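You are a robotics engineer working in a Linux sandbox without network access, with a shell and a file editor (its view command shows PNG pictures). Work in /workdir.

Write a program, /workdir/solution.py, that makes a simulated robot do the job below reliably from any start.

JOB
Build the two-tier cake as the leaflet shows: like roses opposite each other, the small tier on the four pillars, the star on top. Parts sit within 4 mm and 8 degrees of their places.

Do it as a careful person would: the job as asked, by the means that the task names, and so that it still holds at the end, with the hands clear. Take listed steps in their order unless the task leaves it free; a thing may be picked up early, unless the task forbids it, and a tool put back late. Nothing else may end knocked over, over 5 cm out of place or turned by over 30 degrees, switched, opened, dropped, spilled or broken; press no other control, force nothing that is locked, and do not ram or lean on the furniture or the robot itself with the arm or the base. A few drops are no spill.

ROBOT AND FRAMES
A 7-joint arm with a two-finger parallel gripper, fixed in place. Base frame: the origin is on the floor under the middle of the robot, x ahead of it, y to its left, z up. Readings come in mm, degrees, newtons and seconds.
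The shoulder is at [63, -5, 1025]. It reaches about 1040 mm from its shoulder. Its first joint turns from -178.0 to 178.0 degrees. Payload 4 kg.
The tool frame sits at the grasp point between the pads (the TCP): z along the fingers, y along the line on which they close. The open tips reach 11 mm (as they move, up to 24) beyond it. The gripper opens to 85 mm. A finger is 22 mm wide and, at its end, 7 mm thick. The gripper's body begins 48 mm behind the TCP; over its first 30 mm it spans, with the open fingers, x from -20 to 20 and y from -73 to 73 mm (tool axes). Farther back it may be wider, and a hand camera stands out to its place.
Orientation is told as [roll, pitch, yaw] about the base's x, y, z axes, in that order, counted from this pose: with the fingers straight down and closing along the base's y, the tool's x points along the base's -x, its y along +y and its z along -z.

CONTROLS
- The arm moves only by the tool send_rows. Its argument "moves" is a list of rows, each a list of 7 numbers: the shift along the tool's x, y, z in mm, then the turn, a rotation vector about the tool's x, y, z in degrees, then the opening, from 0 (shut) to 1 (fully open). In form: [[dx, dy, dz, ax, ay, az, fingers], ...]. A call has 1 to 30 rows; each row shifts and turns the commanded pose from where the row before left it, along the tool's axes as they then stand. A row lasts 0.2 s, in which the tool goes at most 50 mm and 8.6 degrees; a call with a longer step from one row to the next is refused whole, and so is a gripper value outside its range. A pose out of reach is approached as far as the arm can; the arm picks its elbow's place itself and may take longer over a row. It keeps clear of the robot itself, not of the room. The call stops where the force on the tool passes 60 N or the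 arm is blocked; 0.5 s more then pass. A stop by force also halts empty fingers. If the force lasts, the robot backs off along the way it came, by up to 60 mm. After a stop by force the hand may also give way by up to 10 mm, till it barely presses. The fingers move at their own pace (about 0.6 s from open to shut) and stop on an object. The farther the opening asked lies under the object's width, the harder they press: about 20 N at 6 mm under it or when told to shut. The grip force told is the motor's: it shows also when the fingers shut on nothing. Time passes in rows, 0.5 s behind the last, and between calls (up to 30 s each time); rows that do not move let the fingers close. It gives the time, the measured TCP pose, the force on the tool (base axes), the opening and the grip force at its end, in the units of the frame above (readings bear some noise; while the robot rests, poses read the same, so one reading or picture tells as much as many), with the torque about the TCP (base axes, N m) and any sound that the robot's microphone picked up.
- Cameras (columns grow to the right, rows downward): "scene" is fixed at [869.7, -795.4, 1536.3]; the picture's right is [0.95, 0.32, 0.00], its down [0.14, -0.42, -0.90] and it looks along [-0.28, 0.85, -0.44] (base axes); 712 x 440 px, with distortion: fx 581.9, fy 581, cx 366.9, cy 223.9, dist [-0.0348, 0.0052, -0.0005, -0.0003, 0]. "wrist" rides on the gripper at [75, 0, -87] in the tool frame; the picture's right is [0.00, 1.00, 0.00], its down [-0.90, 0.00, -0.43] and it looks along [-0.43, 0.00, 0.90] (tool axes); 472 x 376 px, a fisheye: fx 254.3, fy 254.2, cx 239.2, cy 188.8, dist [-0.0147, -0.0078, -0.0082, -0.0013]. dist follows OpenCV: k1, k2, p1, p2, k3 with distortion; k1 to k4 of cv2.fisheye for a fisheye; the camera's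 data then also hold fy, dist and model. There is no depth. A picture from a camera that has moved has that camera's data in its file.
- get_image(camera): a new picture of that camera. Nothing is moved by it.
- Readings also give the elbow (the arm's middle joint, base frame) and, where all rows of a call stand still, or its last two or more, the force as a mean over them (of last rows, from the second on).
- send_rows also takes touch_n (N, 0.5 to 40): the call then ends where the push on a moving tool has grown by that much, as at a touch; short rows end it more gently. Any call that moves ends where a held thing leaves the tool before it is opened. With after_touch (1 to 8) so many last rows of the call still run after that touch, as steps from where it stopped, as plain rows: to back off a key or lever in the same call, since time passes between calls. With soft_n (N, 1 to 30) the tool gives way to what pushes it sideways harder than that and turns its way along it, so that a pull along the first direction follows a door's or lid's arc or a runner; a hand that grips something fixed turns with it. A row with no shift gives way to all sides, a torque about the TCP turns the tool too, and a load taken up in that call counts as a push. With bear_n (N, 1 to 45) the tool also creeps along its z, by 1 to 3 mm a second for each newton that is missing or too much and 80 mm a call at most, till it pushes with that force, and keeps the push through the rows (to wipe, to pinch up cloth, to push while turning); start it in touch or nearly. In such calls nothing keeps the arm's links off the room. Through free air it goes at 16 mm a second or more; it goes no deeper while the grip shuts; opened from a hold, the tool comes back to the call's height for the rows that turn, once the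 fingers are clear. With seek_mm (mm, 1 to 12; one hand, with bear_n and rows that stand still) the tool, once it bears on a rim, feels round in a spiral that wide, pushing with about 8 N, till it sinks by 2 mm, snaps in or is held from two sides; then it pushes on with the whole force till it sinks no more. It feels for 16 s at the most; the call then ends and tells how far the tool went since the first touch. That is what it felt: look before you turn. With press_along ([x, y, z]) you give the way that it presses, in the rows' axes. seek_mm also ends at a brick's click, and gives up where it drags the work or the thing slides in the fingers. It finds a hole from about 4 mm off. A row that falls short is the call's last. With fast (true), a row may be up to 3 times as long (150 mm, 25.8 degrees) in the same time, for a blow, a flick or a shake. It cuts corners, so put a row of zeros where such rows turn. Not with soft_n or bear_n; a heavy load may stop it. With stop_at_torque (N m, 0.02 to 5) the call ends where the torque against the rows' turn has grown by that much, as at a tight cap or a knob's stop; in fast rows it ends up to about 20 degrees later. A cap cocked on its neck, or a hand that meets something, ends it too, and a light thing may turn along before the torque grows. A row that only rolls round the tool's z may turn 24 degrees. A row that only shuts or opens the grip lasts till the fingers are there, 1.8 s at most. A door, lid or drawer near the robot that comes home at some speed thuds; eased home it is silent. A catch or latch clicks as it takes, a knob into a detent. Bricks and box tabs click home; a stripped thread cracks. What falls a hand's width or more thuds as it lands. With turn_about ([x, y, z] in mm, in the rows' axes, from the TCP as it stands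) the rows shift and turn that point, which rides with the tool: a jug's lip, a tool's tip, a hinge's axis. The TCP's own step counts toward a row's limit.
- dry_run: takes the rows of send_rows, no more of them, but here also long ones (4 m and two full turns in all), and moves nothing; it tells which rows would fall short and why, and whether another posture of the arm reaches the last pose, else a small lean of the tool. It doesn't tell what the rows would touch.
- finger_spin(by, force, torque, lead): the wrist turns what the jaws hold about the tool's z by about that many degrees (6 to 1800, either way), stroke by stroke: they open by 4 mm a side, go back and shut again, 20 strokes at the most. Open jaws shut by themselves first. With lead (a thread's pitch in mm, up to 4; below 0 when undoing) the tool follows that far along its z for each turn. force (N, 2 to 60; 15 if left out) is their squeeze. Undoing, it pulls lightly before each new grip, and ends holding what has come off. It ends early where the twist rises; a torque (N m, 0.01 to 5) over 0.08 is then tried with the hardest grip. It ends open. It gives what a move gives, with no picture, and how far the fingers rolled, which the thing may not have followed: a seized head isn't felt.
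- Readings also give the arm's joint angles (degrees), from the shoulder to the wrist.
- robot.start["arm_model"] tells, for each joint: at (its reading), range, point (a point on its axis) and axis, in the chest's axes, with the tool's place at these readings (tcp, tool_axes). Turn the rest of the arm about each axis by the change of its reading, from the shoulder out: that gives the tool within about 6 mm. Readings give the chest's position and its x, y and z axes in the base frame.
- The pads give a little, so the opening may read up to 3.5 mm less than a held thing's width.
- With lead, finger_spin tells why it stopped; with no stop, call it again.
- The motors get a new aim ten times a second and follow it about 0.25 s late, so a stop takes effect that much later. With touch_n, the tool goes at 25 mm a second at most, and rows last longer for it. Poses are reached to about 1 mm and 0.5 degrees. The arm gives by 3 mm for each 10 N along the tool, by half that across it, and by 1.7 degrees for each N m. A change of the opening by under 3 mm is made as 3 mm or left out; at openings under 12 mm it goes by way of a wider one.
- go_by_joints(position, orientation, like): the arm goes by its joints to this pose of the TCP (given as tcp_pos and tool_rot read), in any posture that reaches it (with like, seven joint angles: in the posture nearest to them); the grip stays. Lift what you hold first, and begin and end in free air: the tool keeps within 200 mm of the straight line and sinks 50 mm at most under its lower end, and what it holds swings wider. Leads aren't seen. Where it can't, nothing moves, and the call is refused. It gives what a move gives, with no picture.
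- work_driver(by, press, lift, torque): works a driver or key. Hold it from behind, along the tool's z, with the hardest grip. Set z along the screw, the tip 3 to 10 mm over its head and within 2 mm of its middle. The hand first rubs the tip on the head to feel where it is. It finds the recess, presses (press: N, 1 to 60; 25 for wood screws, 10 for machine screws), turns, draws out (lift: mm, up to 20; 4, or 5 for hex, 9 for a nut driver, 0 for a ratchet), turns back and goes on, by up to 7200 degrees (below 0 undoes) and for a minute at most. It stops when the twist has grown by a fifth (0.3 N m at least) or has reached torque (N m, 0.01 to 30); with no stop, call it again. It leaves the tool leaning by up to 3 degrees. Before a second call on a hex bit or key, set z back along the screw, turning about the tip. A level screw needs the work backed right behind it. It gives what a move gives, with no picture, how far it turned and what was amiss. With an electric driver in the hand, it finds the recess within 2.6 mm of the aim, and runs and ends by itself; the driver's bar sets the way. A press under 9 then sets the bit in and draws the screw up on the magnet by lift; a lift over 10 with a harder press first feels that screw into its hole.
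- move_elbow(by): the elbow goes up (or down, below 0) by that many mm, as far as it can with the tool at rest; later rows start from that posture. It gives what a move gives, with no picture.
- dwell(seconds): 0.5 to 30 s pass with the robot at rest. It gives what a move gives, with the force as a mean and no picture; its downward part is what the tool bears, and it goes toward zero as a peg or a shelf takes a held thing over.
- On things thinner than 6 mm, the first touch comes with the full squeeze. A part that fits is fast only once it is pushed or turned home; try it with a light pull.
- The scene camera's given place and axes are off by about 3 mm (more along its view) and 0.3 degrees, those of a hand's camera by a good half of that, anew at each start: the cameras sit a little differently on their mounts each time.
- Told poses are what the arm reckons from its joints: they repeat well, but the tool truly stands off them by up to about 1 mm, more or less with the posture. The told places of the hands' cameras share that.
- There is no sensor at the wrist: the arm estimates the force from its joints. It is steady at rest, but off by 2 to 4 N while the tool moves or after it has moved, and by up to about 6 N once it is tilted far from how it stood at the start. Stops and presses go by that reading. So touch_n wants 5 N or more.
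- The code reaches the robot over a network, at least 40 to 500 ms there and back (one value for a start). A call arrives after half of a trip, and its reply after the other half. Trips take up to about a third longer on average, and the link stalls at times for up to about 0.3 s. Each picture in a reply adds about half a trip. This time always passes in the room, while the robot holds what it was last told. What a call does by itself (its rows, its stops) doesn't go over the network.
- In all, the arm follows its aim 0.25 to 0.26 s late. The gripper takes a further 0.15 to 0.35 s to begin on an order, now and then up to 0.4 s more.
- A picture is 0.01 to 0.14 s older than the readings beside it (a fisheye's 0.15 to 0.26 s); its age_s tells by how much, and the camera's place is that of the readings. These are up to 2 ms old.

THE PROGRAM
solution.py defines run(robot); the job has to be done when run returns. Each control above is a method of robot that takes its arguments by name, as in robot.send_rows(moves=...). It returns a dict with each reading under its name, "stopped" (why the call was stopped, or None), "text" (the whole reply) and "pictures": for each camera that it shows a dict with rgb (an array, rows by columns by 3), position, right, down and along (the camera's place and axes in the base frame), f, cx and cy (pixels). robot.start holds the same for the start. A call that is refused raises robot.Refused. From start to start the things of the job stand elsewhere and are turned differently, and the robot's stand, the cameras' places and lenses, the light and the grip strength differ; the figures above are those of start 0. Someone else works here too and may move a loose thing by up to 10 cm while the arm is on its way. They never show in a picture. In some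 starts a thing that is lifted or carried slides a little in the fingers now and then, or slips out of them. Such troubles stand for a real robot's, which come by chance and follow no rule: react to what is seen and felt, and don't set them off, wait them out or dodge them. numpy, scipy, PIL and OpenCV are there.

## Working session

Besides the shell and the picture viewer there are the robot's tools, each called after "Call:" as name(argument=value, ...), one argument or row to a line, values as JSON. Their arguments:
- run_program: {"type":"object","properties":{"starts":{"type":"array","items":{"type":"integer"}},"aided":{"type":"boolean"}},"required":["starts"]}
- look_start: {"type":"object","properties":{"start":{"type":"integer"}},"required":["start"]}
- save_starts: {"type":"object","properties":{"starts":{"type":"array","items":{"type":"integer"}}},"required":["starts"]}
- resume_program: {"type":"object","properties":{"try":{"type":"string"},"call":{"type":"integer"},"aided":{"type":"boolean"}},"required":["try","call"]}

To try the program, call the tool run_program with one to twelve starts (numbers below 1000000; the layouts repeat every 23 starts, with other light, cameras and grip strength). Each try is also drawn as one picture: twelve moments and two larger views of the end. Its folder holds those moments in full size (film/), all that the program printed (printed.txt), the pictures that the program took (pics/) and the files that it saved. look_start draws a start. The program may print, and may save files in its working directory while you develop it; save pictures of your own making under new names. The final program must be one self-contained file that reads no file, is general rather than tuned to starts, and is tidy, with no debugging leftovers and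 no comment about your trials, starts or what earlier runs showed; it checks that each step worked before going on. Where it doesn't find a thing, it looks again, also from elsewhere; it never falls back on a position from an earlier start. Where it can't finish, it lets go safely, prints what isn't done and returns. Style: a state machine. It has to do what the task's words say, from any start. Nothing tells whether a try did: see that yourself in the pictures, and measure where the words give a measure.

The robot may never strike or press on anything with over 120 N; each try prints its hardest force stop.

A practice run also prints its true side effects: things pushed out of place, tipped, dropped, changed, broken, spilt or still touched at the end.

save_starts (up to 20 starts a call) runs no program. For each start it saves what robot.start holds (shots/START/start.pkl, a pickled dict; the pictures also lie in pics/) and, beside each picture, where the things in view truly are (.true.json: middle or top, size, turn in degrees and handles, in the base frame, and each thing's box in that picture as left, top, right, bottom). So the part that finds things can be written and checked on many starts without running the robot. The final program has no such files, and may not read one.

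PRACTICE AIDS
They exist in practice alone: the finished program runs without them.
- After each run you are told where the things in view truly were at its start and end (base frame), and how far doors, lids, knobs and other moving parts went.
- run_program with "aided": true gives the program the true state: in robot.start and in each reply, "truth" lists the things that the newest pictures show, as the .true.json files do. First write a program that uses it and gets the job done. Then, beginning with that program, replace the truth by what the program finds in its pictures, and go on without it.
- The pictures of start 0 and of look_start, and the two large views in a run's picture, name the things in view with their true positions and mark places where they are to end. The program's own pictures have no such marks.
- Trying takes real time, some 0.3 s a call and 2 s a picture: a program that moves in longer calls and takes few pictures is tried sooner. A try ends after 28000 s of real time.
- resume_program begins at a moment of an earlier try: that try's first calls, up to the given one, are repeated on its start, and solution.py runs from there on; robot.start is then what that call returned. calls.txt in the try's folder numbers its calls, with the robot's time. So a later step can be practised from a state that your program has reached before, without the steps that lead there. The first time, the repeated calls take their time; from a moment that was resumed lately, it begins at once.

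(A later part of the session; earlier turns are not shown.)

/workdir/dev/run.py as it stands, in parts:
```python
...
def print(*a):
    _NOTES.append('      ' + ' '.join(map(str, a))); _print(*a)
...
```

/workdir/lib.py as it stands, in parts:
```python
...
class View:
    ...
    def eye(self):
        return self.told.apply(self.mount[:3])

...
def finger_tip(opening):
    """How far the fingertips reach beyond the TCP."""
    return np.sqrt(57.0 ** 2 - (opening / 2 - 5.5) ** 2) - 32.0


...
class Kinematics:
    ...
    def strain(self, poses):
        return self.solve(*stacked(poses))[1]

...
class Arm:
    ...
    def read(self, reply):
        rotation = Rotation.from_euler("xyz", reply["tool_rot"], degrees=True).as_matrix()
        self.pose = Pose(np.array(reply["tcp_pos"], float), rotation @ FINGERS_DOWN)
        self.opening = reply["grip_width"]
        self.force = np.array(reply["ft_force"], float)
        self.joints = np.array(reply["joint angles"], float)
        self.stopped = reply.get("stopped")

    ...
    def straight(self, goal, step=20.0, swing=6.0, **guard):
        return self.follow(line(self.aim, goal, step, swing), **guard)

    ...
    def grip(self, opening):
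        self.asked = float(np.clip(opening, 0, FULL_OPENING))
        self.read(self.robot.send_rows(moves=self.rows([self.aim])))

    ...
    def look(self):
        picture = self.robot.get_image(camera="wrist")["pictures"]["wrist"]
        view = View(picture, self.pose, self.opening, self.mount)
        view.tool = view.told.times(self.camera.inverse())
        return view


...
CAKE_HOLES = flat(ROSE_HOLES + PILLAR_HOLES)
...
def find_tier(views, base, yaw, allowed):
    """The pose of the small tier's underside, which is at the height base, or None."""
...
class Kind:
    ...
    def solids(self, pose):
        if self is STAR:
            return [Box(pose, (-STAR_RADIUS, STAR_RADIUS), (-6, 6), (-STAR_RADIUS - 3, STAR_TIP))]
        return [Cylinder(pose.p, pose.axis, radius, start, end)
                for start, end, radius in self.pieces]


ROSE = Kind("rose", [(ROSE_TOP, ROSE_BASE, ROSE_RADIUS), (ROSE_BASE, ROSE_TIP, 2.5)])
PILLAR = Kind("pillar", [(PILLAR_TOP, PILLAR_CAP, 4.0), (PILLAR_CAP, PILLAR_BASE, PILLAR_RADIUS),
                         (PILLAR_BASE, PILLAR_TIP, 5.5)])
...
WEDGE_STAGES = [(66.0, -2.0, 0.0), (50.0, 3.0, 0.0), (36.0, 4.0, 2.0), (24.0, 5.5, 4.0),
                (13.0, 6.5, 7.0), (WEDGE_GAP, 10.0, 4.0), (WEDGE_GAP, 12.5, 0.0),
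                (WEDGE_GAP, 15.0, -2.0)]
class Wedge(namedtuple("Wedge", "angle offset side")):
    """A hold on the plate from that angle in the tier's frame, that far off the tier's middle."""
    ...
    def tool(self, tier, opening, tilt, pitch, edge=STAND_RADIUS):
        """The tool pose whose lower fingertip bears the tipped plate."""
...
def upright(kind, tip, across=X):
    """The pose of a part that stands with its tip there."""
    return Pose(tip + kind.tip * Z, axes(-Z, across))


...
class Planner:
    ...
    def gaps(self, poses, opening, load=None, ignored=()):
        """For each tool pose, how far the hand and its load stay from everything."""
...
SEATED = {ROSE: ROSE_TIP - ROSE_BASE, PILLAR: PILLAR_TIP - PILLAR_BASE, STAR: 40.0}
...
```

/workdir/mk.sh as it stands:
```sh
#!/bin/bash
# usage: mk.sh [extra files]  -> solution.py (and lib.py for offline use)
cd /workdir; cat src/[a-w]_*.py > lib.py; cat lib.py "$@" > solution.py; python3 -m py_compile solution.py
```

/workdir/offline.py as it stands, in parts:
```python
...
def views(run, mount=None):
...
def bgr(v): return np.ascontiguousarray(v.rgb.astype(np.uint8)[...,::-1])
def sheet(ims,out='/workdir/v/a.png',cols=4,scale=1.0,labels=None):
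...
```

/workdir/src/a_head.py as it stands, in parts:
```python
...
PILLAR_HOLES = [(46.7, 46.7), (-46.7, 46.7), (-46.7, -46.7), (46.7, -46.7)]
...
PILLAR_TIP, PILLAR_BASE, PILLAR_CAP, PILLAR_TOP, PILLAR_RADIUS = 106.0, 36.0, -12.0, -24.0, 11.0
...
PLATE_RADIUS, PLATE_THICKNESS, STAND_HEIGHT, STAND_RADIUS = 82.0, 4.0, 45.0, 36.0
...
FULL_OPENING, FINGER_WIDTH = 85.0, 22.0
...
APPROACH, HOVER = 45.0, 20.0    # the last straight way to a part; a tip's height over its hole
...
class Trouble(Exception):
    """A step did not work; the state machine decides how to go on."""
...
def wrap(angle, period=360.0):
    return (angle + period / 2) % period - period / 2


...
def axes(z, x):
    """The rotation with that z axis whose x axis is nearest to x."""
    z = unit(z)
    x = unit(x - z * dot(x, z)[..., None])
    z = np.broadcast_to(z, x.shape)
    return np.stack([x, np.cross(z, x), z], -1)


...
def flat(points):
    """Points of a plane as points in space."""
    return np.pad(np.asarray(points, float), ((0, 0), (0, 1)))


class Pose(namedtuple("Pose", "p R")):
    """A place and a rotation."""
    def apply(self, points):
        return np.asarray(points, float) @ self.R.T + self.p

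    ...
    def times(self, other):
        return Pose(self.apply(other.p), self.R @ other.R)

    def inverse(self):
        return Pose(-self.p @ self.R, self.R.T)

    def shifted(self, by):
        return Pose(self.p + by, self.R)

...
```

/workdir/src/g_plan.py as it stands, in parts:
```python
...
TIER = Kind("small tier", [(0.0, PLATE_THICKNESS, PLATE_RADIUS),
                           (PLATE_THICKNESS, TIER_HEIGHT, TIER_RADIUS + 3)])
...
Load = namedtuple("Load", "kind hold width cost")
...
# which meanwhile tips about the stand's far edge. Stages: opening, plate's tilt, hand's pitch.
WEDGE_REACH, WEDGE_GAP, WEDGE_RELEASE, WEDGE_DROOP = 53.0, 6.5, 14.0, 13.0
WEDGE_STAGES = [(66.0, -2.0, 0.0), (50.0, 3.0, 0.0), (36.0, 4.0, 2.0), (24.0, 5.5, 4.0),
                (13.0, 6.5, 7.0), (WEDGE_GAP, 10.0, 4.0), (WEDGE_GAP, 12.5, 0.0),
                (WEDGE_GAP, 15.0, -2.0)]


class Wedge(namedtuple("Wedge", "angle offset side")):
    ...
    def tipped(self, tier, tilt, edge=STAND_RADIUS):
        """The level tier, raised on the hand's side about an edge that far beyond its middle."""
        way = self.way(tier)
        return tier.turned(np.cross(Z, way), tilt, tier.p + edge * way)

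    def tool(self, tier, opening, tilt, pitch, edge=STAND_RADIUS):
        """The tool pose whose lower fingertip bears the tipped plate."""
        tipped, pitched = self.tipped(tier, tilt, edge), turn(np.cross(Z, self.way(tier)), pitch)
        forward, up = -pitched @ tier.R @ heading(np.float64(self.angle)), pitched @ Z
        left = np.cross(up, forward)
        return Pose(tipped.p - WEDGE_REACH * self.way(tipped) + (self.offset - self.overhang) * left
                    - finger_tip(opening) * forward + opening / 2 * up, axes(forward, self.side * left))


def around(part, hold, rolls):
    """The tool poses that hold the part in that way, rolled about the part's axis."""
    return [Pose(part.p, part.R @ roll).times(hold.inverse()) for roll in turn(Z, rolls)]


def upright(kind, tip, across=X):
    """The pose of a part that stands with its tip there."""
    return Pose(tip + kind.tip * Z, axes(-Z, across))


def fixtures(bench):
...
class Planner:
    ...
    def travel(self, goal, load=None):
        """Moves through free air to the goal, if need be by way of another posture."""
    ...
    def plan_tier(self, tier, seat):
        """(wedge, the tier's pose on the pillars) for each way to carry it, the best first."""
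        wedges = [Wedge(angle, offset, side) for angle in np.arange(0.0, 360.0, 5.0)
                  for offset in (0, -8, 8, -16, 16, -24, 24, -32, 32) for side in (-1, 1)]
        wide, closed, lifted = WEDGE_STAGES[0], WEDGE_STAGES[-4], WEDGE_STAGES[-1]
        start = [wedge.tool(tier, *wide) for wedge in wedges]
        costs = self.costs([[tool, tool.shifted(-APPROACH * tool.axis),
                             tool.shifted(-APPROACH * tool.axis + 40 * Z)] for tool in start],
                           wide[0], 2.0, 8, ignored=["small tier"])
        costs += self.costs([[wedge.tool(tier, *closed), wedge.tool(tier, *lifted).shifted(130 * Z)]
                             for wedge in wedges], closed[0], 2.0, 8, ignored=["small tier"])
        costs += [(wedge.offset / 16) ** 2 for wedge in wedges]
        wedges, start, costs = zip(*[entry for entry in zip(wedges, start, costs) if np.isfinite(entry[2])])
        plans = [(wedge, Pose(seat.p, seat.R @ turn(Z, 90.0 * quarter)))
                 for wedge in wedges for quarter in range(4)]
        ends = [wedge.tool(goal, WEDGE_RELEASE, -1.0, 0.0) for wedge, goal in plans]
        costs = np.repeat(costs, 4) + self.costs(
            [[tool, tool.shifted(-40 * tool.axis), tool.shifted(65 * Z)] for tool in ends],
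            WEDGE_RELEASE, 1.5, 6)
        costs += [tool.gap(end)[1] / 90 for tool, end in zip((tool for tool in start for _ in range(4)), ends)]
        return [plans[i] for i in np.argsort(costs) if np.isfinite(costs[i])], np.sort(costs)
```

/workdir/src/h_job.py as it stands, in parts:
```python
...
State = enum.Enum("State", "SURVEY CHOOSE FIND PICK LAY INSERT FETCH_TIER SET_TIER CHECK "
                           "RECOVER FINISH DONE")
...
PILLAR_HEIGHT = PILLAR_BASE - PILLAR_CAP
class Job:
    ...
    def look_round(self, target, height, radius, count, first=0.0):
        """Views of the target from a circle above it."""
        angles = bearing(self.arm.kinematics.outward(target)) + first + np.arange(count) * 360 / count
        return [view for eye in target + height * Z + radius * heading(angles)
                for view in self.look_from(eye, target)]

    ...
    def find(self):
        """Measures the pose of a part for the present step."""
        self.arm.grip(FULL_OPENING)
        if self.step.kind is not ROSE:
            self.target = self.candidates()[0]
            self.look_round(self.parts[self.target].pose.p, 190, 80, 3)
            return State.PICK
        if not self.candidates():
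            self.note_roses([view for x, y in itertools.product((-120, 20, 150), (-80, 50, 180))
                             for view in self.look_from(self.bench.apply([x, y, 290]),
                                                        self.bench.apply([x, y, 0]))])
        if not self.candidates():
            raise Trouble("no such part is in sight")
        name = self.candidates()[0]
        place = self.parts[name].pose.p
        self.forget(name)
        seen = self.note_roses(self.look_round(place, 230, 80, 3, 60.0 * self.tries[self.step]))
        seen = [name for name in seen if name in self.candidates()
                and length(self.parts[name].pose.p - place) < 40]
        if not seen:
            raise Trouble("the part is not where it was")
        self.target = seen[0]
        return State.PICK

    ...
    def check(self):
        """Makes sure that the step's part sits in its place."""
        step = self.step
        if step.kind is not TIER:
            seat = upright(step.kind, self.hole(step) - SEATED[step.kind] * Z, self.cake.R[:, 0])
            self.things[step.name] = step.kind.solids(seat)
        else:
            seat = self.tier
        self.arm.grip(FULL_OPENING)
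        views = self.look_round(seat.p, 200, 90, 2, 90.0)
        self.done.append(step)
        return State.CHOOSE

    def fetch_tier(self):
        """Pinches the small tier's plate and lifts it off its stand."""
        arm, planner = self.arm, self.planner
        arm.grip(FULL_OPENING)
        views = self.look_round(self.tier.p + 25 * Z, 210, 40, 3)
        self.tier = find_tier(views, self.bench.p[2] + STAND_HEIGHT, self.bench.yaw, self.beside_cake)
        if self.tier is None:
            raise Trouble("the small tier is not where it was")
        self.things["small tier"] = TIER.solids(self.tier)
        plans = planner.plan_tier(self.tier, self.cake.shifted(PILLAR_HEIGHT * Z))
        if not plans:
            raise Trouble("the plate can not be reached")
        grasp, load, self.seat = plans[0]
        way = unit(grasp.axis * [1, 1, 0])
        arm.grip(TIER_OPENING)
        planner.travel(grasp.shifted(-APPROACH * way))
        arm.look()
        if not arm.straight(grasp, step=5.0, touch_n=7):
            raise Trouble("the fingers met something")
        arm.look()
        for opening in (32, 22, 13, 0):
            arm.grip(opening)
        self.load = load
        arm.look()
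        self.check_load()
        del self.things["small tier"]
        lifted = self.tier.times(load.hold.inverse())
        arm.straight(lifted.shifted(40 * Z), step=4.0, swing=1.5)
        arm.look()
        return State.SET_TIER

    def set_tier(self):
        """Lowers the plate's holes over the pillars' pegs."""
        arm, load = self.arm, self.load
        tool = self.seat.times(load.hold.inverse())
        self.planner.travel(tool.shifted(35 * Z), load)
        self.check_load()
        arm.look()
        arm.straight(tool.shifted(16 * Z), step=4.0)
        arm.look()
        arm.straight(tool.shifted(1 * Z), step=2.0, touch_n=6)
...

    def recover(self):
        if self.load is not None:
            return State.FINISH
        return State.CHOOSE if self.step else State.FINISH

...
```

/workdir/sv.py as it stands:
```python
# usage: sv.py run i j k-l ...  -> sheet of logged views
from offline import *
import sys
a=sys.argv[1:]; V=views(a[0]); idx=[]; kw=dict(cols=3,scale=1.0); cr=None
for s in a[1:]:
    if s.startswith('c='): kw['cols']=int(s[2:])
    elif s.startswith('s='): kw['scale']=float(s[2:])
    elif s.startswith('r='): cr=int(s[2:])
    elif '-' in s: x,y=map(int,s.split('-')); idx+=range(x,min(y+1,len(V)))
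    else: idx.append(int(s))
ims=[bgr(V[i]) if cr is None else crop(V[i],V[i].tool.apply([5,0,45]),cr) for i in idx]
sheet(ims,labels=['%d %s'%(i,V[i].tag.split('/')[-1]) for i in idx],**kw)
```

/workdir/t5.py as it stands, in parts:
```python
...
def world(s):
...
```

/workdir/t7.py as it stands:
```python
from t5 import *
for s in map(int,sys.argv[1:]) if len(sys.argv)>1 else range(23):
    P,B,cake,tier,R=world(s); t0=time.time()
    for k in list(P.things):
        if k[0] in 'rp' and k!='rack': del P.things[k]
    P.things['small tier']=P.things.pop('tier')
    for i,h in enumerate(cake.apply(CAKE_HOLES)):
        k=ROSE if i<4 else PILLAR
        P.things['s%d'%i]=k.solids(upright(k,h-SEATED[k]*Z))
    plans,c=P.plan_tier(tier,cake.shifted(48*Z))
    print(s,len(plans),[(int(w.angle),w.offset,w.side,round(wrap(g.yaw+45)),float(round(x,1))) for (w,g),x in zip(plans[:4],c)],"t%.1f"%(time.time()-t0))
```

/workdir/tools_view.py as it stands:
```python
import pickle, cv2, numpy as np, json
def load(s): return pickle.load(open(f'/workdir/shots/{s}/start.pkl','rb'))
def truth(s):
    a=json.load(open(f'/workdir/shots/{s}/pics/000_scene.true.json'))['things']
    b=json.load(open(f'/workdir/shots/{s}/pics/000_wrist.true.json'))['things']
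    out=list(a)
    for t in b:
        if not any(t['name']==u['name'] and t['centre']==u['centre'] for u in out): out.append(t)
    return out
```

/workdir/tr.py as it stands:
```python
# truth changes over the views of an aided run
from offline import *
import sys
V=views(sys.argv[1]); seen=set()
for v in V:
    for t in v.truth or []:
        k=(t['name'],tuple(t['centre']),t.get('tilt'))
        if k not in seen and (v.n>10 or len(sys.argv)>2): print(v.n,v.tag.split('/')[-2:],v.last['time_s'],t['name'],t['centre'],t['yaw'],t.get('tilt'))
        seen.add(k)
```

View /workdir/start0/pics/000_scene.png

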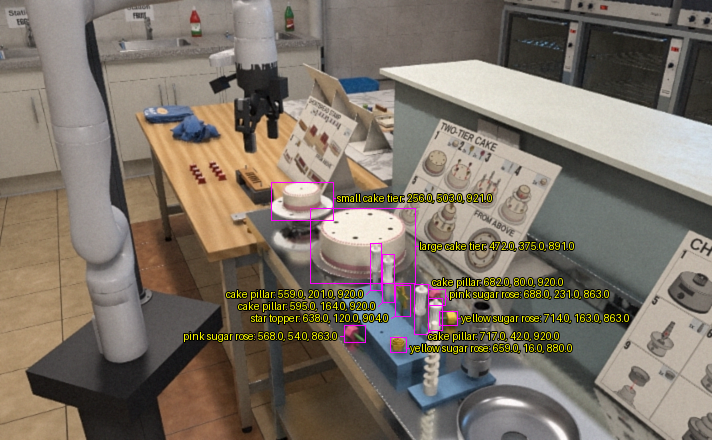

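```bash
cd /workdir && ./mk.sh && cat > t8.py <<'EOF'
from t5 import *
A=np.arange(0,360,10.)
print('      '+''.join('%d'%(a//100) for a in A)); print('      '+''.join('%d'%(a//10%10) for a in A))
for s in map(int,sys.argv[1:]) if len(sys.argv)>1 else range(23):
    P,B,cake,tier,R=world(s); t0=time.time()
    for k in list(P.things):
        if k[0] in 'rp' and k!='rack': del P.things[k]
    del P.things['tier']
    for i,h in enumerate(cake.apply(CAKE_HOLES)):
        k=ROSE if i<4 else PILLAR
        P.things['s%d'%i]=k.solids(upright(k,h-SEATED[k]*Z))
    rows=[]
    for T,st,back in ((tier,WEDGE_STAGES[0],45),(Pose(cake.p+48*Z,B.R),(14,-1,0),35)):
      for side in (-1,1):
        row=''
        for a in A:
            t=Wedge(a,0,side).tool(T,*st); ps=[t,t.shifted(-back*t.axis),t.shifted(60*Z)]
            k=P.kinematics.strain(ps).max(); g=P.gaps(ps,st[0],ignored=['s%d'%i for i in range(8)]).min()
            row+='#' if g<2 else '.' if not np.isfinite(k) else '%d'%min(k,9)
        rows.append(row)
    print('%2d    '%s+'  '.join(rows), tier.p[:2], cake.p[:2], round(wrap(cake.yaw+45)))
EOF
python3 t8.py
```

```text
      000000000011111111112222222222333333
      012345678901234567890123456789012345
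 0    ############....................1###  ############....................10##  #..############...1000001.....000###  #...############..1000001.....0000## [255.5 502.5] [472. 375.] 4
 1    ############.............111...#####  ############.............111.....###  ##1..#########..........1.......00##  ##2..#########..........1.......000# [113.5 573.5] [304. 404.] 0
 2    ############....................####  ############.....................###  #...##########.....111101......000##  ##..###########....111101......0000# [184.5 572.5] [392. 418.] -5
 3    ############.............111...#####  ############.............111.....###  ##...#########........1.........00##  ##...#########........1.........000# [149.5 537.5] [329. 367.] -4
 4    ############...........11........###  ############...........11........0##  #..############..100000.......000###  #...############.100000.......0000## [219.5 396.5] [459. 266.] -2
 5    ############............1111....####  ############............1111.....###  #0..##########.........1........00##  ##..###########........1........000# [113.5 502.5] [317. 351.] 6
 6    ############....................####  ############....................10##  #...##########....1000001.....0000##  #...###########...1000001.....00000# [255.5 502.5] [457. 378.] 4
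 7    ############............11......####  ############............11.......###  #...##########...211111........000##  ##..###########..111111........0000# [184.5 431.5] [391. 284.] 7
 8    ############...........11.......####  ############...........11........###  ##...#########..1000001.......0000##  ##...#########..1000001.......00000# [219.5 396.5] [412. 223.] 0
 9    ############............111......###  ############............111.......##  #..############.....1111.......00###  #...############....1111.......000## [149.5 466.5] [376. 343.] -6
10    ############.............111.....###  ############.............111......##  #0.############.......1111......0###  #1..############......1111......00## [113.5 573.5] [343. 456.] 1
11    ############...........11000....####  ############...........11000......##  #01.###########........1........00##  #01.###########........1........00## [ 78.5 466.5] [285. 339.] 2
12    ############....................1###  ############....................10##  #..############...1000000.....000###  #...############..1000000.....0000## [255.5 502.5] [478. 390.] 1
13    ############.............11.....####  ############.............11......###  ##...#########.....11111.......000##  ##...#########.....11111.......0000# [184.5 502.5] [383. 329.] 7
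14    ############............111.....####  ############............111......###  #1..##########........1.........00##  #1..###########.......1.........000# [149.5 467.5] [342. 333.] -3
15    ############............111......###  ############............111.......##  #1.############......111.......00###  #2..############.....111.......000## [149.5 466.5] [366. 335.] 13
16    ############.............1.......###  ############.............1.......0##  #..############...100001......000###  #...############..100001......0000## [219.5 466.5] [447. 332.] 3
17    ############....................####  ############.....................###  #1..##########......1.1001.....000##  #2..###########.....1.1001.....0000# [184.5 573.5] [381. 440.] -5
18    ############.............1......####  ############.............1.......0##  #...###########...110000......0000##  #...###########...110000......0000## [219.5 466.5] [426. 338.] 1
19    ############...........1101.....####  ############...........1101.......##  #1..##########..................00##  #1..###########.................00## [113.5 431.5] [316. 309.] 3
20    ############............1111....####  ############............1111......##  00.############.......1.2.......00##  00..############......1.2.......00## [113.5 502.5] [324. 388.] 3
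21    ############....................1###  ############....................10##  #..############...1000000.....000###  #...############..1000000.....0000## [255.5 502.5] [482. 386.] -3
22    ############....................####  ############....................10##  #...###########...100000......0000##  #...###########...100000......00000# [255.5 502.5] [464. 359.] -13
```

```bash
cd /workdir && ls runs/026_start0/pics | tail -30; cat runs/026_start0/printed.txt; python3 - <<'EOF'
from offline import *
import glob
f=sorted(glob.glob('runs/026_start0/pics/*wrist.png'))
V=views('012')
ims=[cv2.imread(f[-1]),cv2.imread(f[-11])]+[bgr(V[i]) for i in (61,62)]
sheet(ims,cols=2,scale=1.6)
print([ (v.n,v.tag.split('/')[-1]) for v in V[54:70]])
EOF
```

```text
214_wrist.json
214_wrist.png
217_wrist.json
217_wrist.png
221_wrist.json
221_wrist.png
224_wrist.json
224_wrist.png
227_wrist.json
227_wrist.png
229_wrist.json
229_wrist.png
231_wrist.json
231_wrist.png
233_wrist.json
233_wrist.png
235_wrist.json
235_wrist.png
238_wrist.json
238_wrist.png
241_wrist.json
241_wrist.png
in [280.8 436.  925.1] w 65.5 g 0.0 F [-4.1 -1.5 -1.1] [0.02, 0.1, -0.54] None [([256.0, 503.0, 921.0], -45.0, 0)]
50 [281.7 433.5 924.2] w 49.9 g 0.0 F [-3.9 -0.6 -2.5] [0.02, 0.12, -0.49] None [([256.0, 504.0, 923.0], -45.0, 2)]
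36 [281.9 432.8 919.9] w 36.3 g 0.7 F [-3.6 -1.3 -2.9] [0.07, 0.23, -0.38] None [([256.0, 505.0, 923.0], -45.0, 3)]
24 [282.3 431.9 916.7] w 25.0 g 0.8 F [-3.4 -1.9 -1.3] [-0.27, 0.11, -0.45] None [([256.0, 506.0, 924.0], -45.0, 4)]
13 [282.  431.8 914.4] w 13.3 g 0.8 F [-2.7 -1.7 -1.9] [-0.01, 0.14, -0.35] None [([255.0, 507.0, 925.0], -45.0, 6)]
6.5 [282.1 431.8 914.1] w 6.6 g 0.8 F [-2.5 -1.6 -2.2] [-0.05, 0.12, -0.34] None [([256.0, 508.0, 926.0], -45.0, 7)]
arc [282.  431.8 914.9] w 6.6 g 0.9 F [-3.4 -1.3 -2. ] [-0.03, 0.21, -0.39] None [([255.0, 509.0, 927.0], -45.0, 8)]
arc [281.8 432.8 917. ] w 8.6 g 7.4 F [-2.7 -1.2 -1.5] [-0.13, 0.27, -0.42] None [([254.0, 510.0, 927.0], -45.0, 11)]
arc [281.7 433.2 919.4] w 9.4 g 8.2 F [-2.9 -2.9 -4.9] [-0.15, 0.2, -0.51] None [([254.0, 511.0, 930.0], -45.0, 11)]
up [281.7 433.1 949.6] w 9.4 g 8.8 F [-2.  -2.3 -6.2] [0.13, 0.27, -0.41] None [([254.0, 511.0, 960.0], -45.0, 11)]
rest [281.8 433.2 949.5] w 9.4 g 9.2 F [-2.  -2.3 -6.2] [0.15, 0.27, -0.42] None [([254.0, 511.0, 960.0], -45.0, 11)]
[(54, 'look_from'), (55, 'look_from'), (56, 'look_from'), (57, 'fetch_tier'), (58, 'fetch_tier'), (59, 'fetch_tier'), (60, 'fetch_tier'), (61, 'set_tier'), (62, 'set_tier'), (63, 'set_tier'), (64, 'set_tier'), (65, 'set_tier'), (66, 'look_from'), (67, 'look_from'), (68, 'look_from'), (69, 'look_from')]
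```

View /workdir/v/a.png

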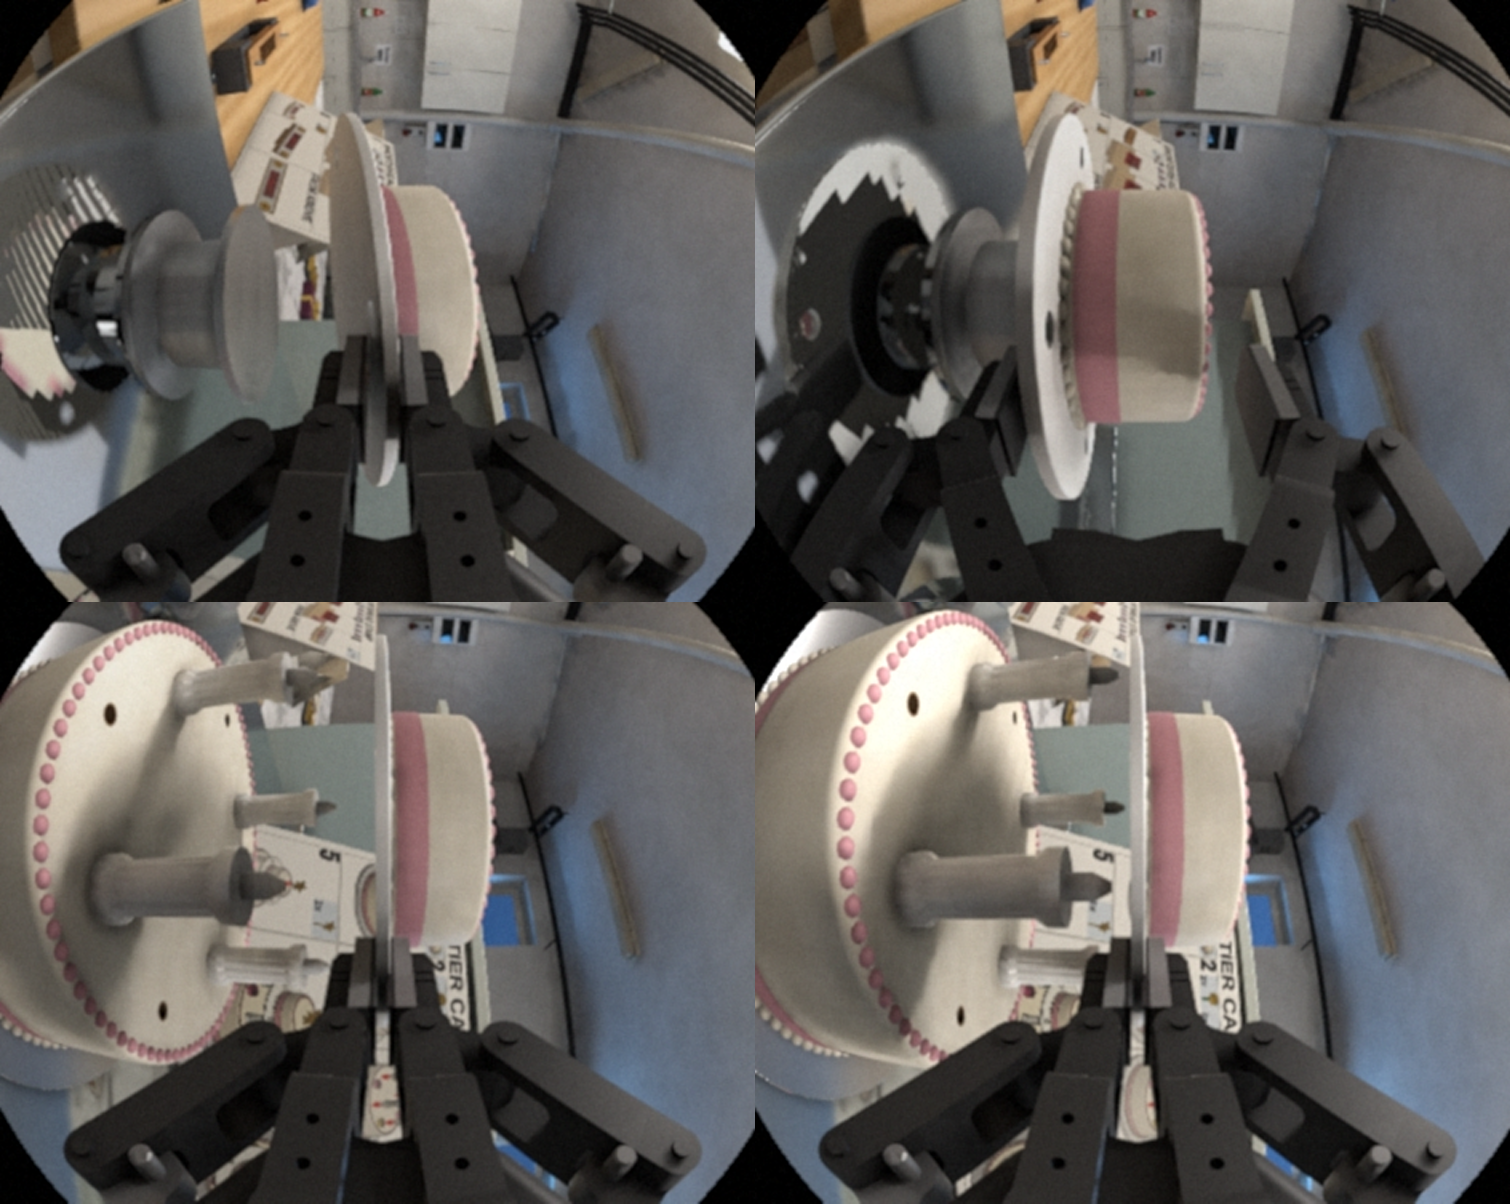

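```bash
cd /workdir && python3 sv.py 012 68 71-76 13 16-18 c=4 && grep -n "star" runs/012_start0/notes.txt
```

```text
30:star/choose c212 v68-68 cpu0 t258.6 
31:star/find c212 v68-71 cpu0 t268.3 [ 0.  0. 77.] tilt 0
32:star/pick c222 v71-74 cpu0 t283.0 hold [ 0.  0. 16.] ax [0.34, 0.0, 0.94] w 5.9
36:star/insert c232 v74-77 cpu0 t293.0 
37:star/check c240 v77-79 cpu0 t300.5 
```

View /workdir/v/a.png

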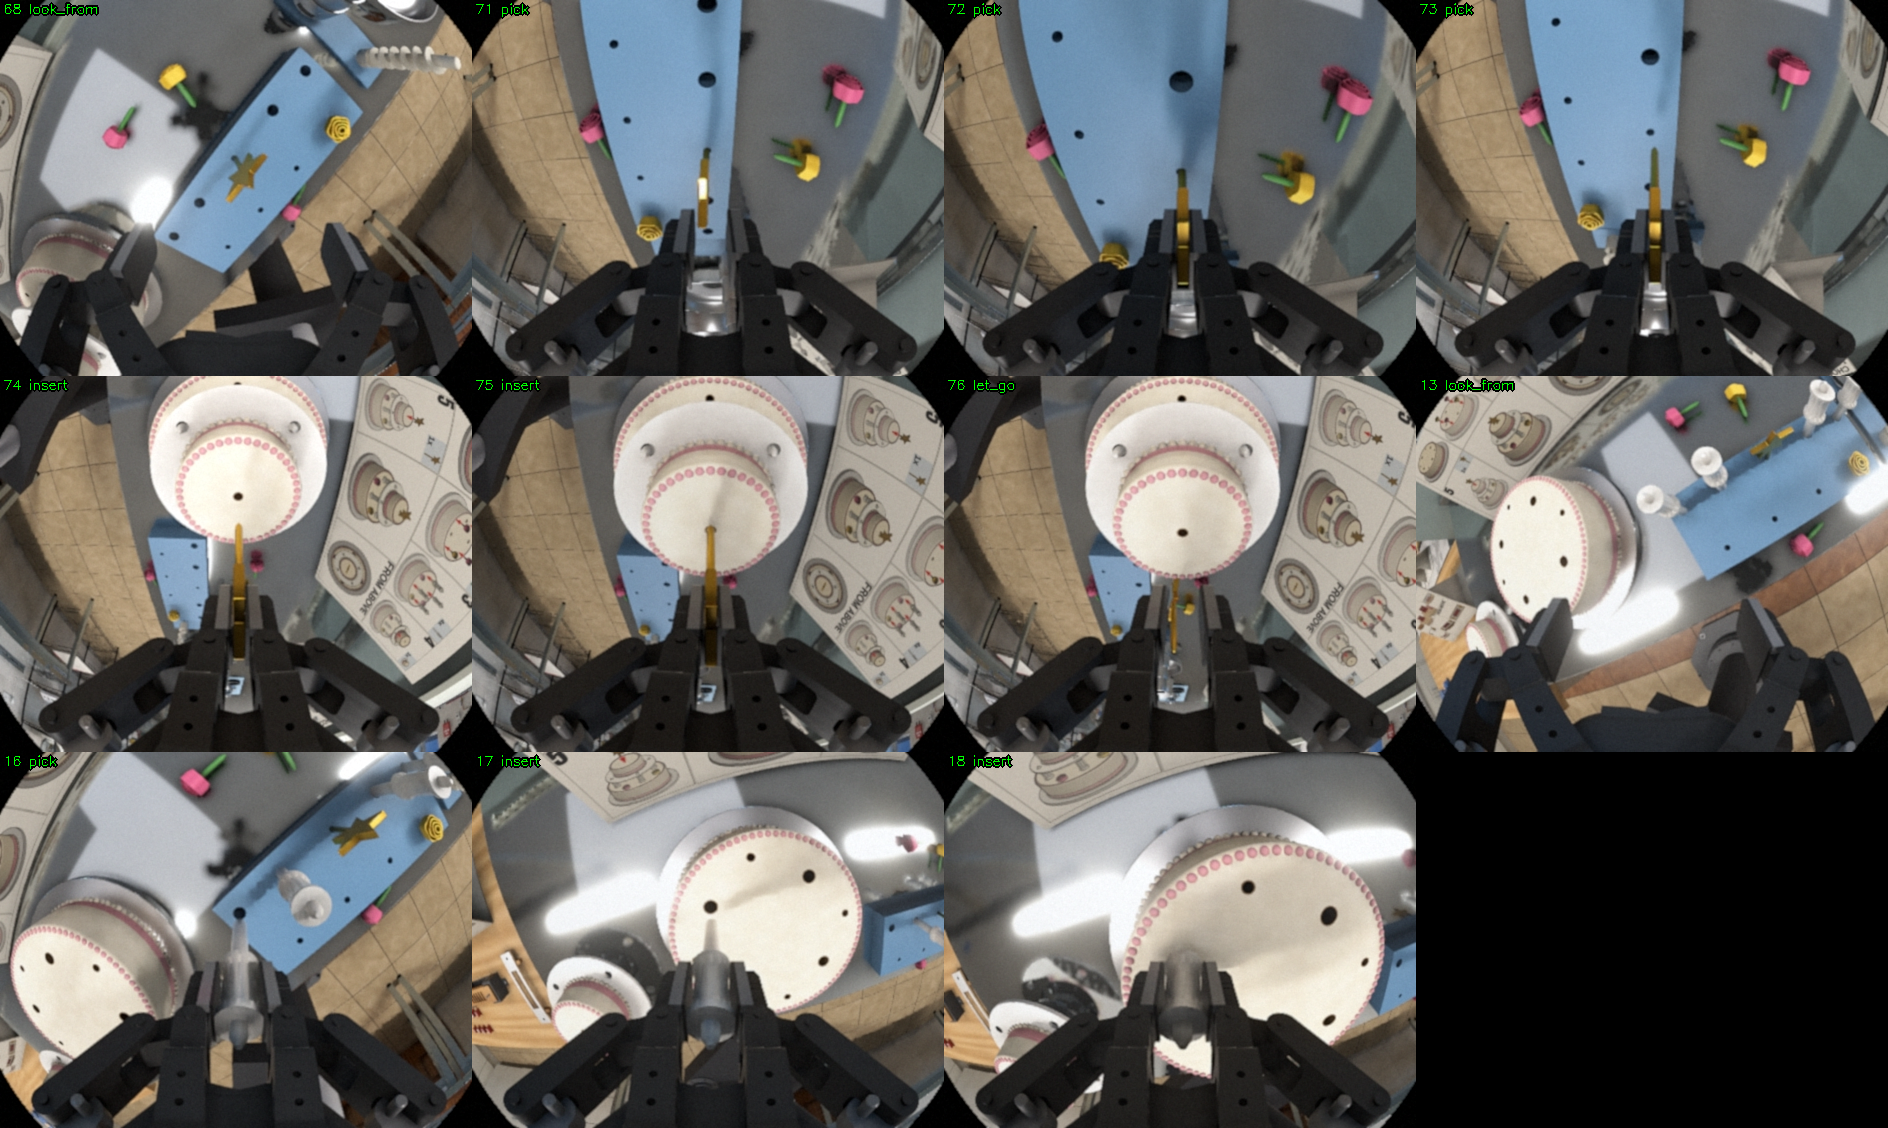

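```bash
cd /workdir && python3 - <<'EOF'
import re
p='src/g_plan.py'; s=open(p).read()
s=s.replace('''WEDGE_REACH, WEDGE_GAP, WEDGE_RELEASE, WEDGE_DROOP = 53.0, 6.5, 14.0, 13.0
WEDGE_STAGES = [(66.0, -2.0, 0.0), (50.0, 3.0, 0.0), (36.0, 4.0, 2.0), (24.0, 5.5, 4.0),
                (13.0, 6.5, 7.0), (WEDGE_GAP, 10.0, 4.0), (WEDGE_GAP, 12.5, 0.0),
                (WEDGE_GAP, 15.0, -2.0)]
''','''WEDGE_REACH, WEDGE_GAP, WEDGE_WIDTH, WEDGE_DROOP = 53.0, 6.5, 9.4, 13.0
WEDGE_STAGES = [(66.0, -2.0, 0.0), (50.0, 3.0, 0.0), (36.0, 4.0, 2.0), (24.0, 5.5, 4.0),
                (13.0, 6.5, 7.0), (WEDGE_GAP, 10.0, 4.0), (WEDGE_GAP, 12.5, 0.0),
                (WEDGE_GAP, 15.0, 0.0)]
RELEASE_STAGES = [(WEDGE_GAP, 8.0, 0.0), (14.0, 4.0, 0.0), (24.0, -1.2, 0.0)]
''')
s=s.replace('''                    - finger_tip(opening) * forward + opening / 2 * up, axes(forward, self.side * left))
''','''                    - finger_tip(opening) * forward + opening / 2 * up, axes(forward, self.side * left))

    def load(self):
        """The tier as it hangs in this hold."""
        tier = Pose(np.zeros(3), np.eye(3))
        tool = self.tool(tier, WEDGE_WIDTH, WEDGE_DROOP, 0.0)
        return Load(TIER, tool.inverse().times(self.tipped(tier, WEDGE_DROOP)), WEDGE_WIDTH, 0.0)

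    def bearing_edge(self):
        """How far beyond its middle the tipped plate first meets a pillar's cap."""
        way = self.way(Pose(np.zeros(3), np.eye(3)))
        return (flat(PILLAR_HOLES) @ way).max() + PILLAR_RADIUS
''')
s=s.replace('''        ends = [wedge.tool(goal, WEDGE_RELEASE, -1.0, 0.0) for wedge, goal in plans]''','''        ends = [wedge.tool(goal, *RELEASE_STAGES[-1], wedge.bearing_edge()) for wedge, goal in plans]''')
s=s.replace('''            WEDGE_RELEASE, 1.5, 6)''','''            RELEASE_STAGES[-1][0], 1.5, 6)''')
s=s.replace('''        wedges, start, costs = zip(*[entry for entry in zip(wedges, start, costs) if np.isfinite(entry[2])])
''','''        if not np.isfinite(costs).any():
            return []
        wedges, start, costs = zip(*[entry for entry in zip(wedges, start, costs) if np.isfinite(entry[2])])
''')
s=s.replace("if np.isfinite(costs[i])], np.sort(costs)","if np.isfinite(costs[i])]")
open(p,'w').write(s)

p='src/h_job.py'; s=open(p).read()
a=s.index('    def fetch_tier(self):'); b=s.index('    def recover(self):')
s=s[:a]+'''    def fetch_tier(self):
        """Wedges the small tier's plate between the fingers and lifts it off its stand."""
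        arm, planner = self.arm, self.planner
        arm.grip(FULL_OPENING)
        views = self.look_round(self.tier.p + 25 * Z, 210, 40, 3)
        tier = find_tier(views, self.bench.p[2] + STAND_HEIGHT, self.bench.yaw, self.beside_cake)
        if tier is None:
            raise Trouble("the small tier is not where it was")
        self.tier, self.things["small tier"] = tier, TIER.solids(tier)
        plans = planner.plan_tier(tier, self.cake.shifted(PILLAR_HEIGHT * Z))
        if not plans:
            raise Trouble("the plate can not be reached")
        wedge, self.seat = self.wedge, _ = plans[0]
        print(wedge, self.seat.yaw)
        entry = wedge.tool(tier, *WEDGE_STAGES[0]).shifted(-1.5 * wedge.way(tier))
        arm.grip(WEDGE_STAGES[0][0])
        planner.travel(entry.shifted(-APPROACH * entry.axis))
        arm.look()
        if not arm.straight(entry, step=4.0, touch_n=7):
            raise Trouble("the fingers met something")
        arm.look()
        self.load = wedge.load()
        for stage in WEDGE_STAGES[1:]:
            arm.grip(stage[0])
            arm.straight(wedge.tool(tier, *stage), step=1.5, swing=1.0)
        del self.things["small tier"]
        arm.straight(arm.aim.shifted(25 * Z), step=4.0)
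        arm.look()
        return State.SET_TIER

    def set_tier(self):
        """Lowers the plate's far holes over their pegs, then tips it down onto the near ones."""
        arm, wedge, seat = self.arm, self.wedge, self.seat
        edge = wedge.bearing_edge()
        tool = wedge.tipped(seat, WEDGE_DROOP, edge).times(self.load.hold.inverse())
        self.planner.travel(tool.shifted(25 * Z), self.load)
        arm.look()
        for height in (12, 8, 4, 0):
            arm.straight(tool.shifted(height * Z), step=1.5)
            print(height, arm.opening)
            arm.look()
        for stage in RELEASE_STAGES:
            arm.grip(stage[0])
            arm.straight(wedge.tool(seat, *stage, edge), step=1.5)
            print(stage, arm.opening)
            arm.look()
        self.load = None
        arm.straight(arm.aim.shifted(-40 * arm.aim.axis), step=6.0)
        arm.look()
        self.tier = seat
        self.things["small tier"] = TIER.solids(self.tier)
        return State.CHECK

'''+s[b:]
s=s.replace('''        self.arm.grip(FULL_OPENING)
        views = self.look_round(seat.p, 200, 90, 2, 90.0)''','''        views = self.look_round(seat.p, 200, 90, 2, 90.0)''')
open(p,'w').write(s)
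EOF
cat > dev/skip.py <<'EOF'
_SKIP = ("star",)
EOF
sed -i 's/plans,c=P.plan_tier(tier,cake.shifted(48\*Z))/plans=P.plan_tier(tier,cake.shifted(48*Z)); c=[0]*4/' t7.py
./mk.sh dev/hooks.py dev/skip.py dev/run.py && python3 t7.py 0 1 9 13
```

```text
0 7 [(330, -8, 1, 4, 0.0), (325, -16, 1, 4, 0.0), (325, -24, 1, 4, 0.0), (320, -24, 1, 4, 0.0)] t1.1
1 9 [(255, 0, 1, 90, 0.0), (255, -8, 1, 90, 0.0), (250, 0, 1, 90, 0.0), (250, -8, 1, 90, 0.0)] t1.3
9 33 [(250, 0, 1, 84, 0.0), (245, -8, 1, 84, 0.0), (250, -8, 1, 84, 0.0), (245, -16, 1, 84, 0.0)] t1.4
13 4 [(245, -8, 1, 97, 0.0), (245, -16, 1, 97, 0.0), (240, -32, 1, 97, 0.0), (245, -24, 1, 97, 0.0)] t1.2
```

Call:
run_program(
  starts=[9],
  aided=true,
)

```text
start 9: the program ran to its end; ended at 225 s after 165 calls; force stops 0; side effects: none; picture: runs/027_start9/film.png
truly, at the start (base frame, mm): large cake tier middle [376.0, 343.0, 891.0], turned -51.0 degrees; small cake tier middle [150.0, 468.0, 921.0], turned -45.0 degrees; cake pillar middle [453.0, 165.0, 920.0], turned -45.0 degrees; pink sugar rose middle [532.0, -60.0, 863.0], turned -69.0 degrees; cake pillar middle [489.0, 129.0, 920.0], turned -45.0 degrees; pink sugar rose middle [612.0, 263.0, 863.0], turned -56.0 degrees; cake pillar middle [576.0, 45.0, 920.0], turned -45.0 degrees; yellow sugar rose middle [531.0, 212.0, 863.0], turned 54.0 degrees; cake pillar middle [611.0, 7.0, 920.0], turned -45.0 degrees; yellow sugar rose middle [685.0, 76.0, 859.0], turned -4.0 degrees; star topper middle [532.0, 84.0, 904.0], turned -45.0 degrees; fountain auger middle [627.0, -80.0, 928.0], turned -45.0 degrees; fountain column middle [691.0, -16.0, 930.0], turned -45.0 degrees; fountain basin middle [774.0, -142.0, 868.0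], turned -45.0 degrees
truly, at the end (base frame, mm): large cake tier middle [376.0, 343.0, 891.0], turned -51.0 degrees; small cake tier middle [150.0, 468.0, 921.0], turned -45.0 degrees; cake pillar middle [453.0, 165.0, 920.0], turned -45.0 degrees; pink sugar rose middle [532.0, -60.0, 863.0], turned -69.0 degrees; cake pillar middle [489.0, 129.0, 920.0], turned -45.0 degrees; pink sugar rose middle [436.0, 392.0, 926.0], turned -155.0 degrees; cake pillar middle [576.0, 45.0, 920.0], turned -45.0 degrees; yellow sugar rose middle [328.0, 403.0, 926.0], turned -135.0 degrees; cake pillar middle [611.0, 7.0, 920.0], turned -45.0 degrees; yellow sugar rose middle [679.0, 72.0, 863.0], turned 141.0 degrees; star topper middle [532.0, 84.0, 904.0], turned -45.0 degrees; fountain column middle [691.0, -16.0, 930.0], turned -45.0 degrees; fountain auger middle [627.0, -80.0, 928.0], turned -45.0 degrees; fountain basin middle [774.0, -142.0, 868.0], turned -45.0 degrees; cake leaflet middle [575.0, 508.0, 983.0], turned -43.0 degrees
   call 81 stopped in row 14: the force on the tool changed by as much as was ask [] [1.5, -1.2, 0.4]
depth 15.377573091001523
   call 139 stopped in row 14: the force on the tool changed by as much as was ask [] [0.5, 0.4, -0.9]
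depth 12.749765373669334
right yellow rose: the fingers shut to 0.0 mm
Not done: right yellow rose, front pink rose, back left pillar, back right pillar, front left pillar, front right pillar, small tier
```

```bash
cd /workdir && cat runs/027_start9/notes.txt; python3 tr.py 027 | grep -i rose | tail -32; grep -E "^(7[0-9]|8[0-3]|16[0-5]) " runs/027_start9/moves.txt | cut -c1-260; python3 - <<'EOF'
from offline import *
V=views('027'); print(len(V))
EOF
```

```text
/survey c0 v0-11 cpu4 t41.4 
back pink rose/choose c33 v11-11 cpu0 t41.4 
back pink rose/find c33 v11-14 cpu1 t52.2 [-70.5 166.4  12.6] tilt 90
back pink rose/pick c43 v14-17 cpu3 t65.5 hold [ 0.  0. 17.] ax [1.0, 0.0, 0.0] w 25.9
back pink rose/lay c52 v17-18 cpu0 t74.3 
back pink rose/choose c58 v18-18 cpu0 t74.3 
back pink rose/find c58 v18-21 cpu1 t85.6 [ 55.2 171.6  17.6] tilt 85
back pink rose/pick c68 v21-24 cpu1 t98.0 hold [ 0.  0. 19.] ax [0.34, 0.0, 0.94] w 25.5
         call 81 stopped in row 14: the force on the tool changed by as much as was ask [] [1.5, -1.2, 0.4]
      depth 15.377573091001523
back pink rose/insert c77 v24-27 cpu1 t109.3 
back pink rose/check c85 v27-29 cpu0 t116.3 
left yellow rose/choose c91 v29-29 cpu0 t116.3 
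left yellow rose/find c91 v29-32 cpu1 t127.3 [-74.1  90.1  15.4] tilt 85
left yellow rose/pick c101 v32-35 cpu4 t140.6 hold [ 0.  0. 17.] ax [-1.0, 0.0, 0.0] w 25.9
left yellow rose/lay c110 v35-36 cpu0 t151.4 
left yellow rose/choose c116 v36-36 cpu0 t151.4 
left yellow rose/find c116 v36-39 cpu1 t163.3 [ 57.5 172.3  15.7] tilt 86
left yellow rose/pick c126 v39-42 cpu1 t176.0 hold [-3.  0. 19.] ax [0.34, 0.0, 0.94] w 25.2
         call 139 stopped in row 14: the force on the tool changed by as much as was ask [] [0.5, 0.4, -0.9]
      depth 12.749765373669334
left yellow rose/insert c135 v42-45 cpu1 t187.4 
left yellow rose/check c143 v45-47 cpu0 t195.6 
right yellow rose/choose c149 v47-47 cpu0 t195.6 
right yellow rose/find c149 v47-50 cpu1 t207.3 [95.6 81.4 15.4] tilt 68
right yellow rose/pick c159 v50-51 cpu6 t224.9 hold [ 0.  0. 28.] ax [0.37, 0.93, 0.0] w 0.0
      right yellow rose: the fingers shut to 0.0 mm
right yellow rose/recover c165 v51-51 cpu0 t224.9 hold [ 0.  0. 28.] ax [0.37, 0.93, 0.0] w 0.0
      Not done: right yellow rose, front pink rose, back left pillar, back right pillar, front left pillar, front right pillar, small tier
right yellow rose/finish c165 v51-51 cpu0 t224.9 hold [ 0.  0. 28.] ax [0.37, 0.93, 0.0] w 0.0
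16 ['g', 'pick'] 65.5 pink sugar rose [612.0, 263.0, 908.0] -56.0 90
17 ['lay', 'let_go'] 72.4 pink sugar rose [703.0, 159.0, 863.0] -135.0 90
23 ['g', 'pick'] 98.0 pink sugar rose [703.0, 159.0, 908.0] -135.0 90
23 ['g', 'pick'] 98.0 yellow sugar rose [668.0, 84.0, 859.0] 112.0 71
24 ['g', 'insert'] 102.7 pink sugar rose [435.0, 402.0, 976.0] -160.0 5
24 ['g', 'insert'] 102.7 yellow sugar rose [667.0, 85.0, 859.0] 115.0 71
25 ['g', 'insert'] 106.2 pink sugar rose [436.0, 394.0, 940.0] -160.0 7
26 ['insert', 'let_go'] 107.4 pink sugar rose [436.0, 392.0, 926.0] -155.0 0
33 ['g', 'pick'] 138.6 yellow sugar rose [531.0, 211.0, 863.0] 53.0 90
34 ['g', 'pick'] 140.6 yellow sugar rose [531.0, 212.0, 908.0] 53.0 90
35 ['lay', 'let_go'] 149.6 yellow sugar rose [705.0, 157.0, 863.0] -136.0 90
40 ['g', 'pick'] 173.9 yellow sugar rose [705.0, 158.0, 863.0] -135.0 90
41 ['g', 'pick'] 176.0 yellow sugar rose [705.0, 158.0, 908.0] -135.0 90
42 ['g', 'insert'] 180.7 yellow sugar rose [323.0, 411.0, 978.0] -139.0 4
43 ['g', 'insert'] 184.1 yellow sugar rose [326.0, 406.0, 942.0] -138.0 8
44 ['insert', 'let_go'] 185.5 yellow sugar rose [328.0, 403.0, 926.0] -135.0 0
71 send_rows n=17 {} t=91.8 p=[650.0, 209.8, 894.0] r=[1.5, 65.1, 137.1] F=[-2.0, 0.4, -0.2] T=[0.01, -0.21, 0.16] w=36.8 g=0.1 j=[72.9, 67.0, 53.1, 82.2, 25.2, 45.9, -107.4] None ["joints allow a turn about the tool's z of: [130.0, -310.0]"]
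73 send_rows n=11 {'touch_n': 8} t=94.6 p=[680.5, 181.5, 875.4] r=[1.6, 65.1, 137.1] F=[-1.9, 0.9, -1.5] T=[-0.16, -0.28, 0.17] w=36.8 g=0.0 j=[68.5, 69.3, 53.2, 81.6, 25.5, 41.5, -107.4] None ["joints allow a turn about the tool's z of: [130.0, -310.0]"]
74 send_rows n=1 {} t=96.0 p=[680.4, 181.6, 875.5] r=[1.6, 65.1, 137.1] F=[-1.8, 0.9, -1.2] T=[-0.16, -0.27, 0.19] w=25.5 g=41.3 j=[68.6, 69.3, 53.2, 81.6, 25.5, 41.5, -107.4] None ['mean force: [-1.87, 0.95, -1.46]', "joints allow a turn about the tool's z of
76 send_rows n=7 {} t=98.0 p=[680.0, 181.1, 920.7] r=[1.6, 65.1, 137.1] F=[-2.2, 0.4, -1.2] T=[-0.03, -0.23, 0.16] w=25.5 g=40.9 j=[68.9, 64.5, 54.0, 81.6, 26.4, 43.7, -103.8] None ["joints allow a turn about the tool's z of: [130.0, -300.0]"]
79 send_rows n=17 {} t=102.7 p=[436.2, 392.1, 1009.0] r=[0.0, -19.8, 99.8] F=[-0.3, -0.2, -1.1] T=[0.09, -0.04, -0.17] w=25.5 g=41.1 j=[53.8, 28.2, 28.2, 82.3, -34.0, 68.9, -97.9] None ["joints allow a turn about the tool's z of: [90.0, -340.0]"]
81 send_rows n=14 {'touch_n': 5} t=106.2 p=[437.7, 385.2, 972.8] r=[0.0, -19.8, 99.8] F=[1.5, -1.2, 0.4] T=[0.18, -0.03, -0.18] w=25.5 g=40.9 j=[52.5, 29.6, 27.0, 87.0, -35.7, 63.8, -94.1] stopped in row 14: the force on the tool changed by as much as was aske
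83 send_rows n=1 {} t=107.4 p=[437.7, 385.2, 972.8] r=[0.0, -19.8, 99.8] F=[1.3, -0.6, 0.0] T=[0.18, -0.03, -0.19] w=37.1 g=0.0 j=[52.5, 29.6, 27.0, 87.0, -35.7, 63.8, -94.1] None ['mean force: [1.26, -0.82, 0.05]', "joints allow a turn about the tool's z of: 
160 send_rows n=1 {} t=215.1 p=[650.5, 78.6, 1019.5] r=[-1.1, -7.6, 130.2] F=[-0.6, 1.2, -1.5] T=[-0.08, -0.06, -0.08] w=38.5 g=0.2 j=[13.6, 46.3, 27.6, 44.4, -25.8, 97.3, -45.1] None ['mean force: [-0.66, 1.24, -1.51]', "joints allow a turn about the tool's z
162 send_rows n=26 {} t=220.9 p=[633.2, 130.8, 908.6] r=[-8.5, -52.7, -55.9] F=[-2.4, 1.8, -1.3] T=[-0.13, -0.22, 0.24] w=38.5 g=0.2 j=[46.2, 54.1, 18.5, 72.3, 39.5, 71.6, 67.8] None ["joints allow a turn about the tool's z of: [300.0, -120.0]"]
164 send_rows n=10 {'touch_n': 8} t=223.6 p=[647.7, 97.6, 881.5] r=[-8.4, -52.7, -56.0] F=[-3.5, 1.0, -0.6] T=[-0.08, -0.31, 0.34] w=38.5 g=0.0 j=[43.3, 55.7, 19.1, 74.9, 41.0, 66.2, 66.4] None ["joints allow a turn about the tool's z of: [300.0, -120.0]"]
165 send_rows n=1 {} t=224.9 p=[647.6, 97.7, 881.6] r=[-8.5, -52.7, -56.0] F=[-2.9, 1.0, -0.4] T=[-0.03, -0.2, 0.24] w=0.0 g=33.2 j=[43.3, 55.7, 19.1, 74.9, 41.0, 66.2, 66.5] None ['mean force: [-3.25, 1.11, -0.36]', "joints allow a turn about the tool's z of:
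51
```

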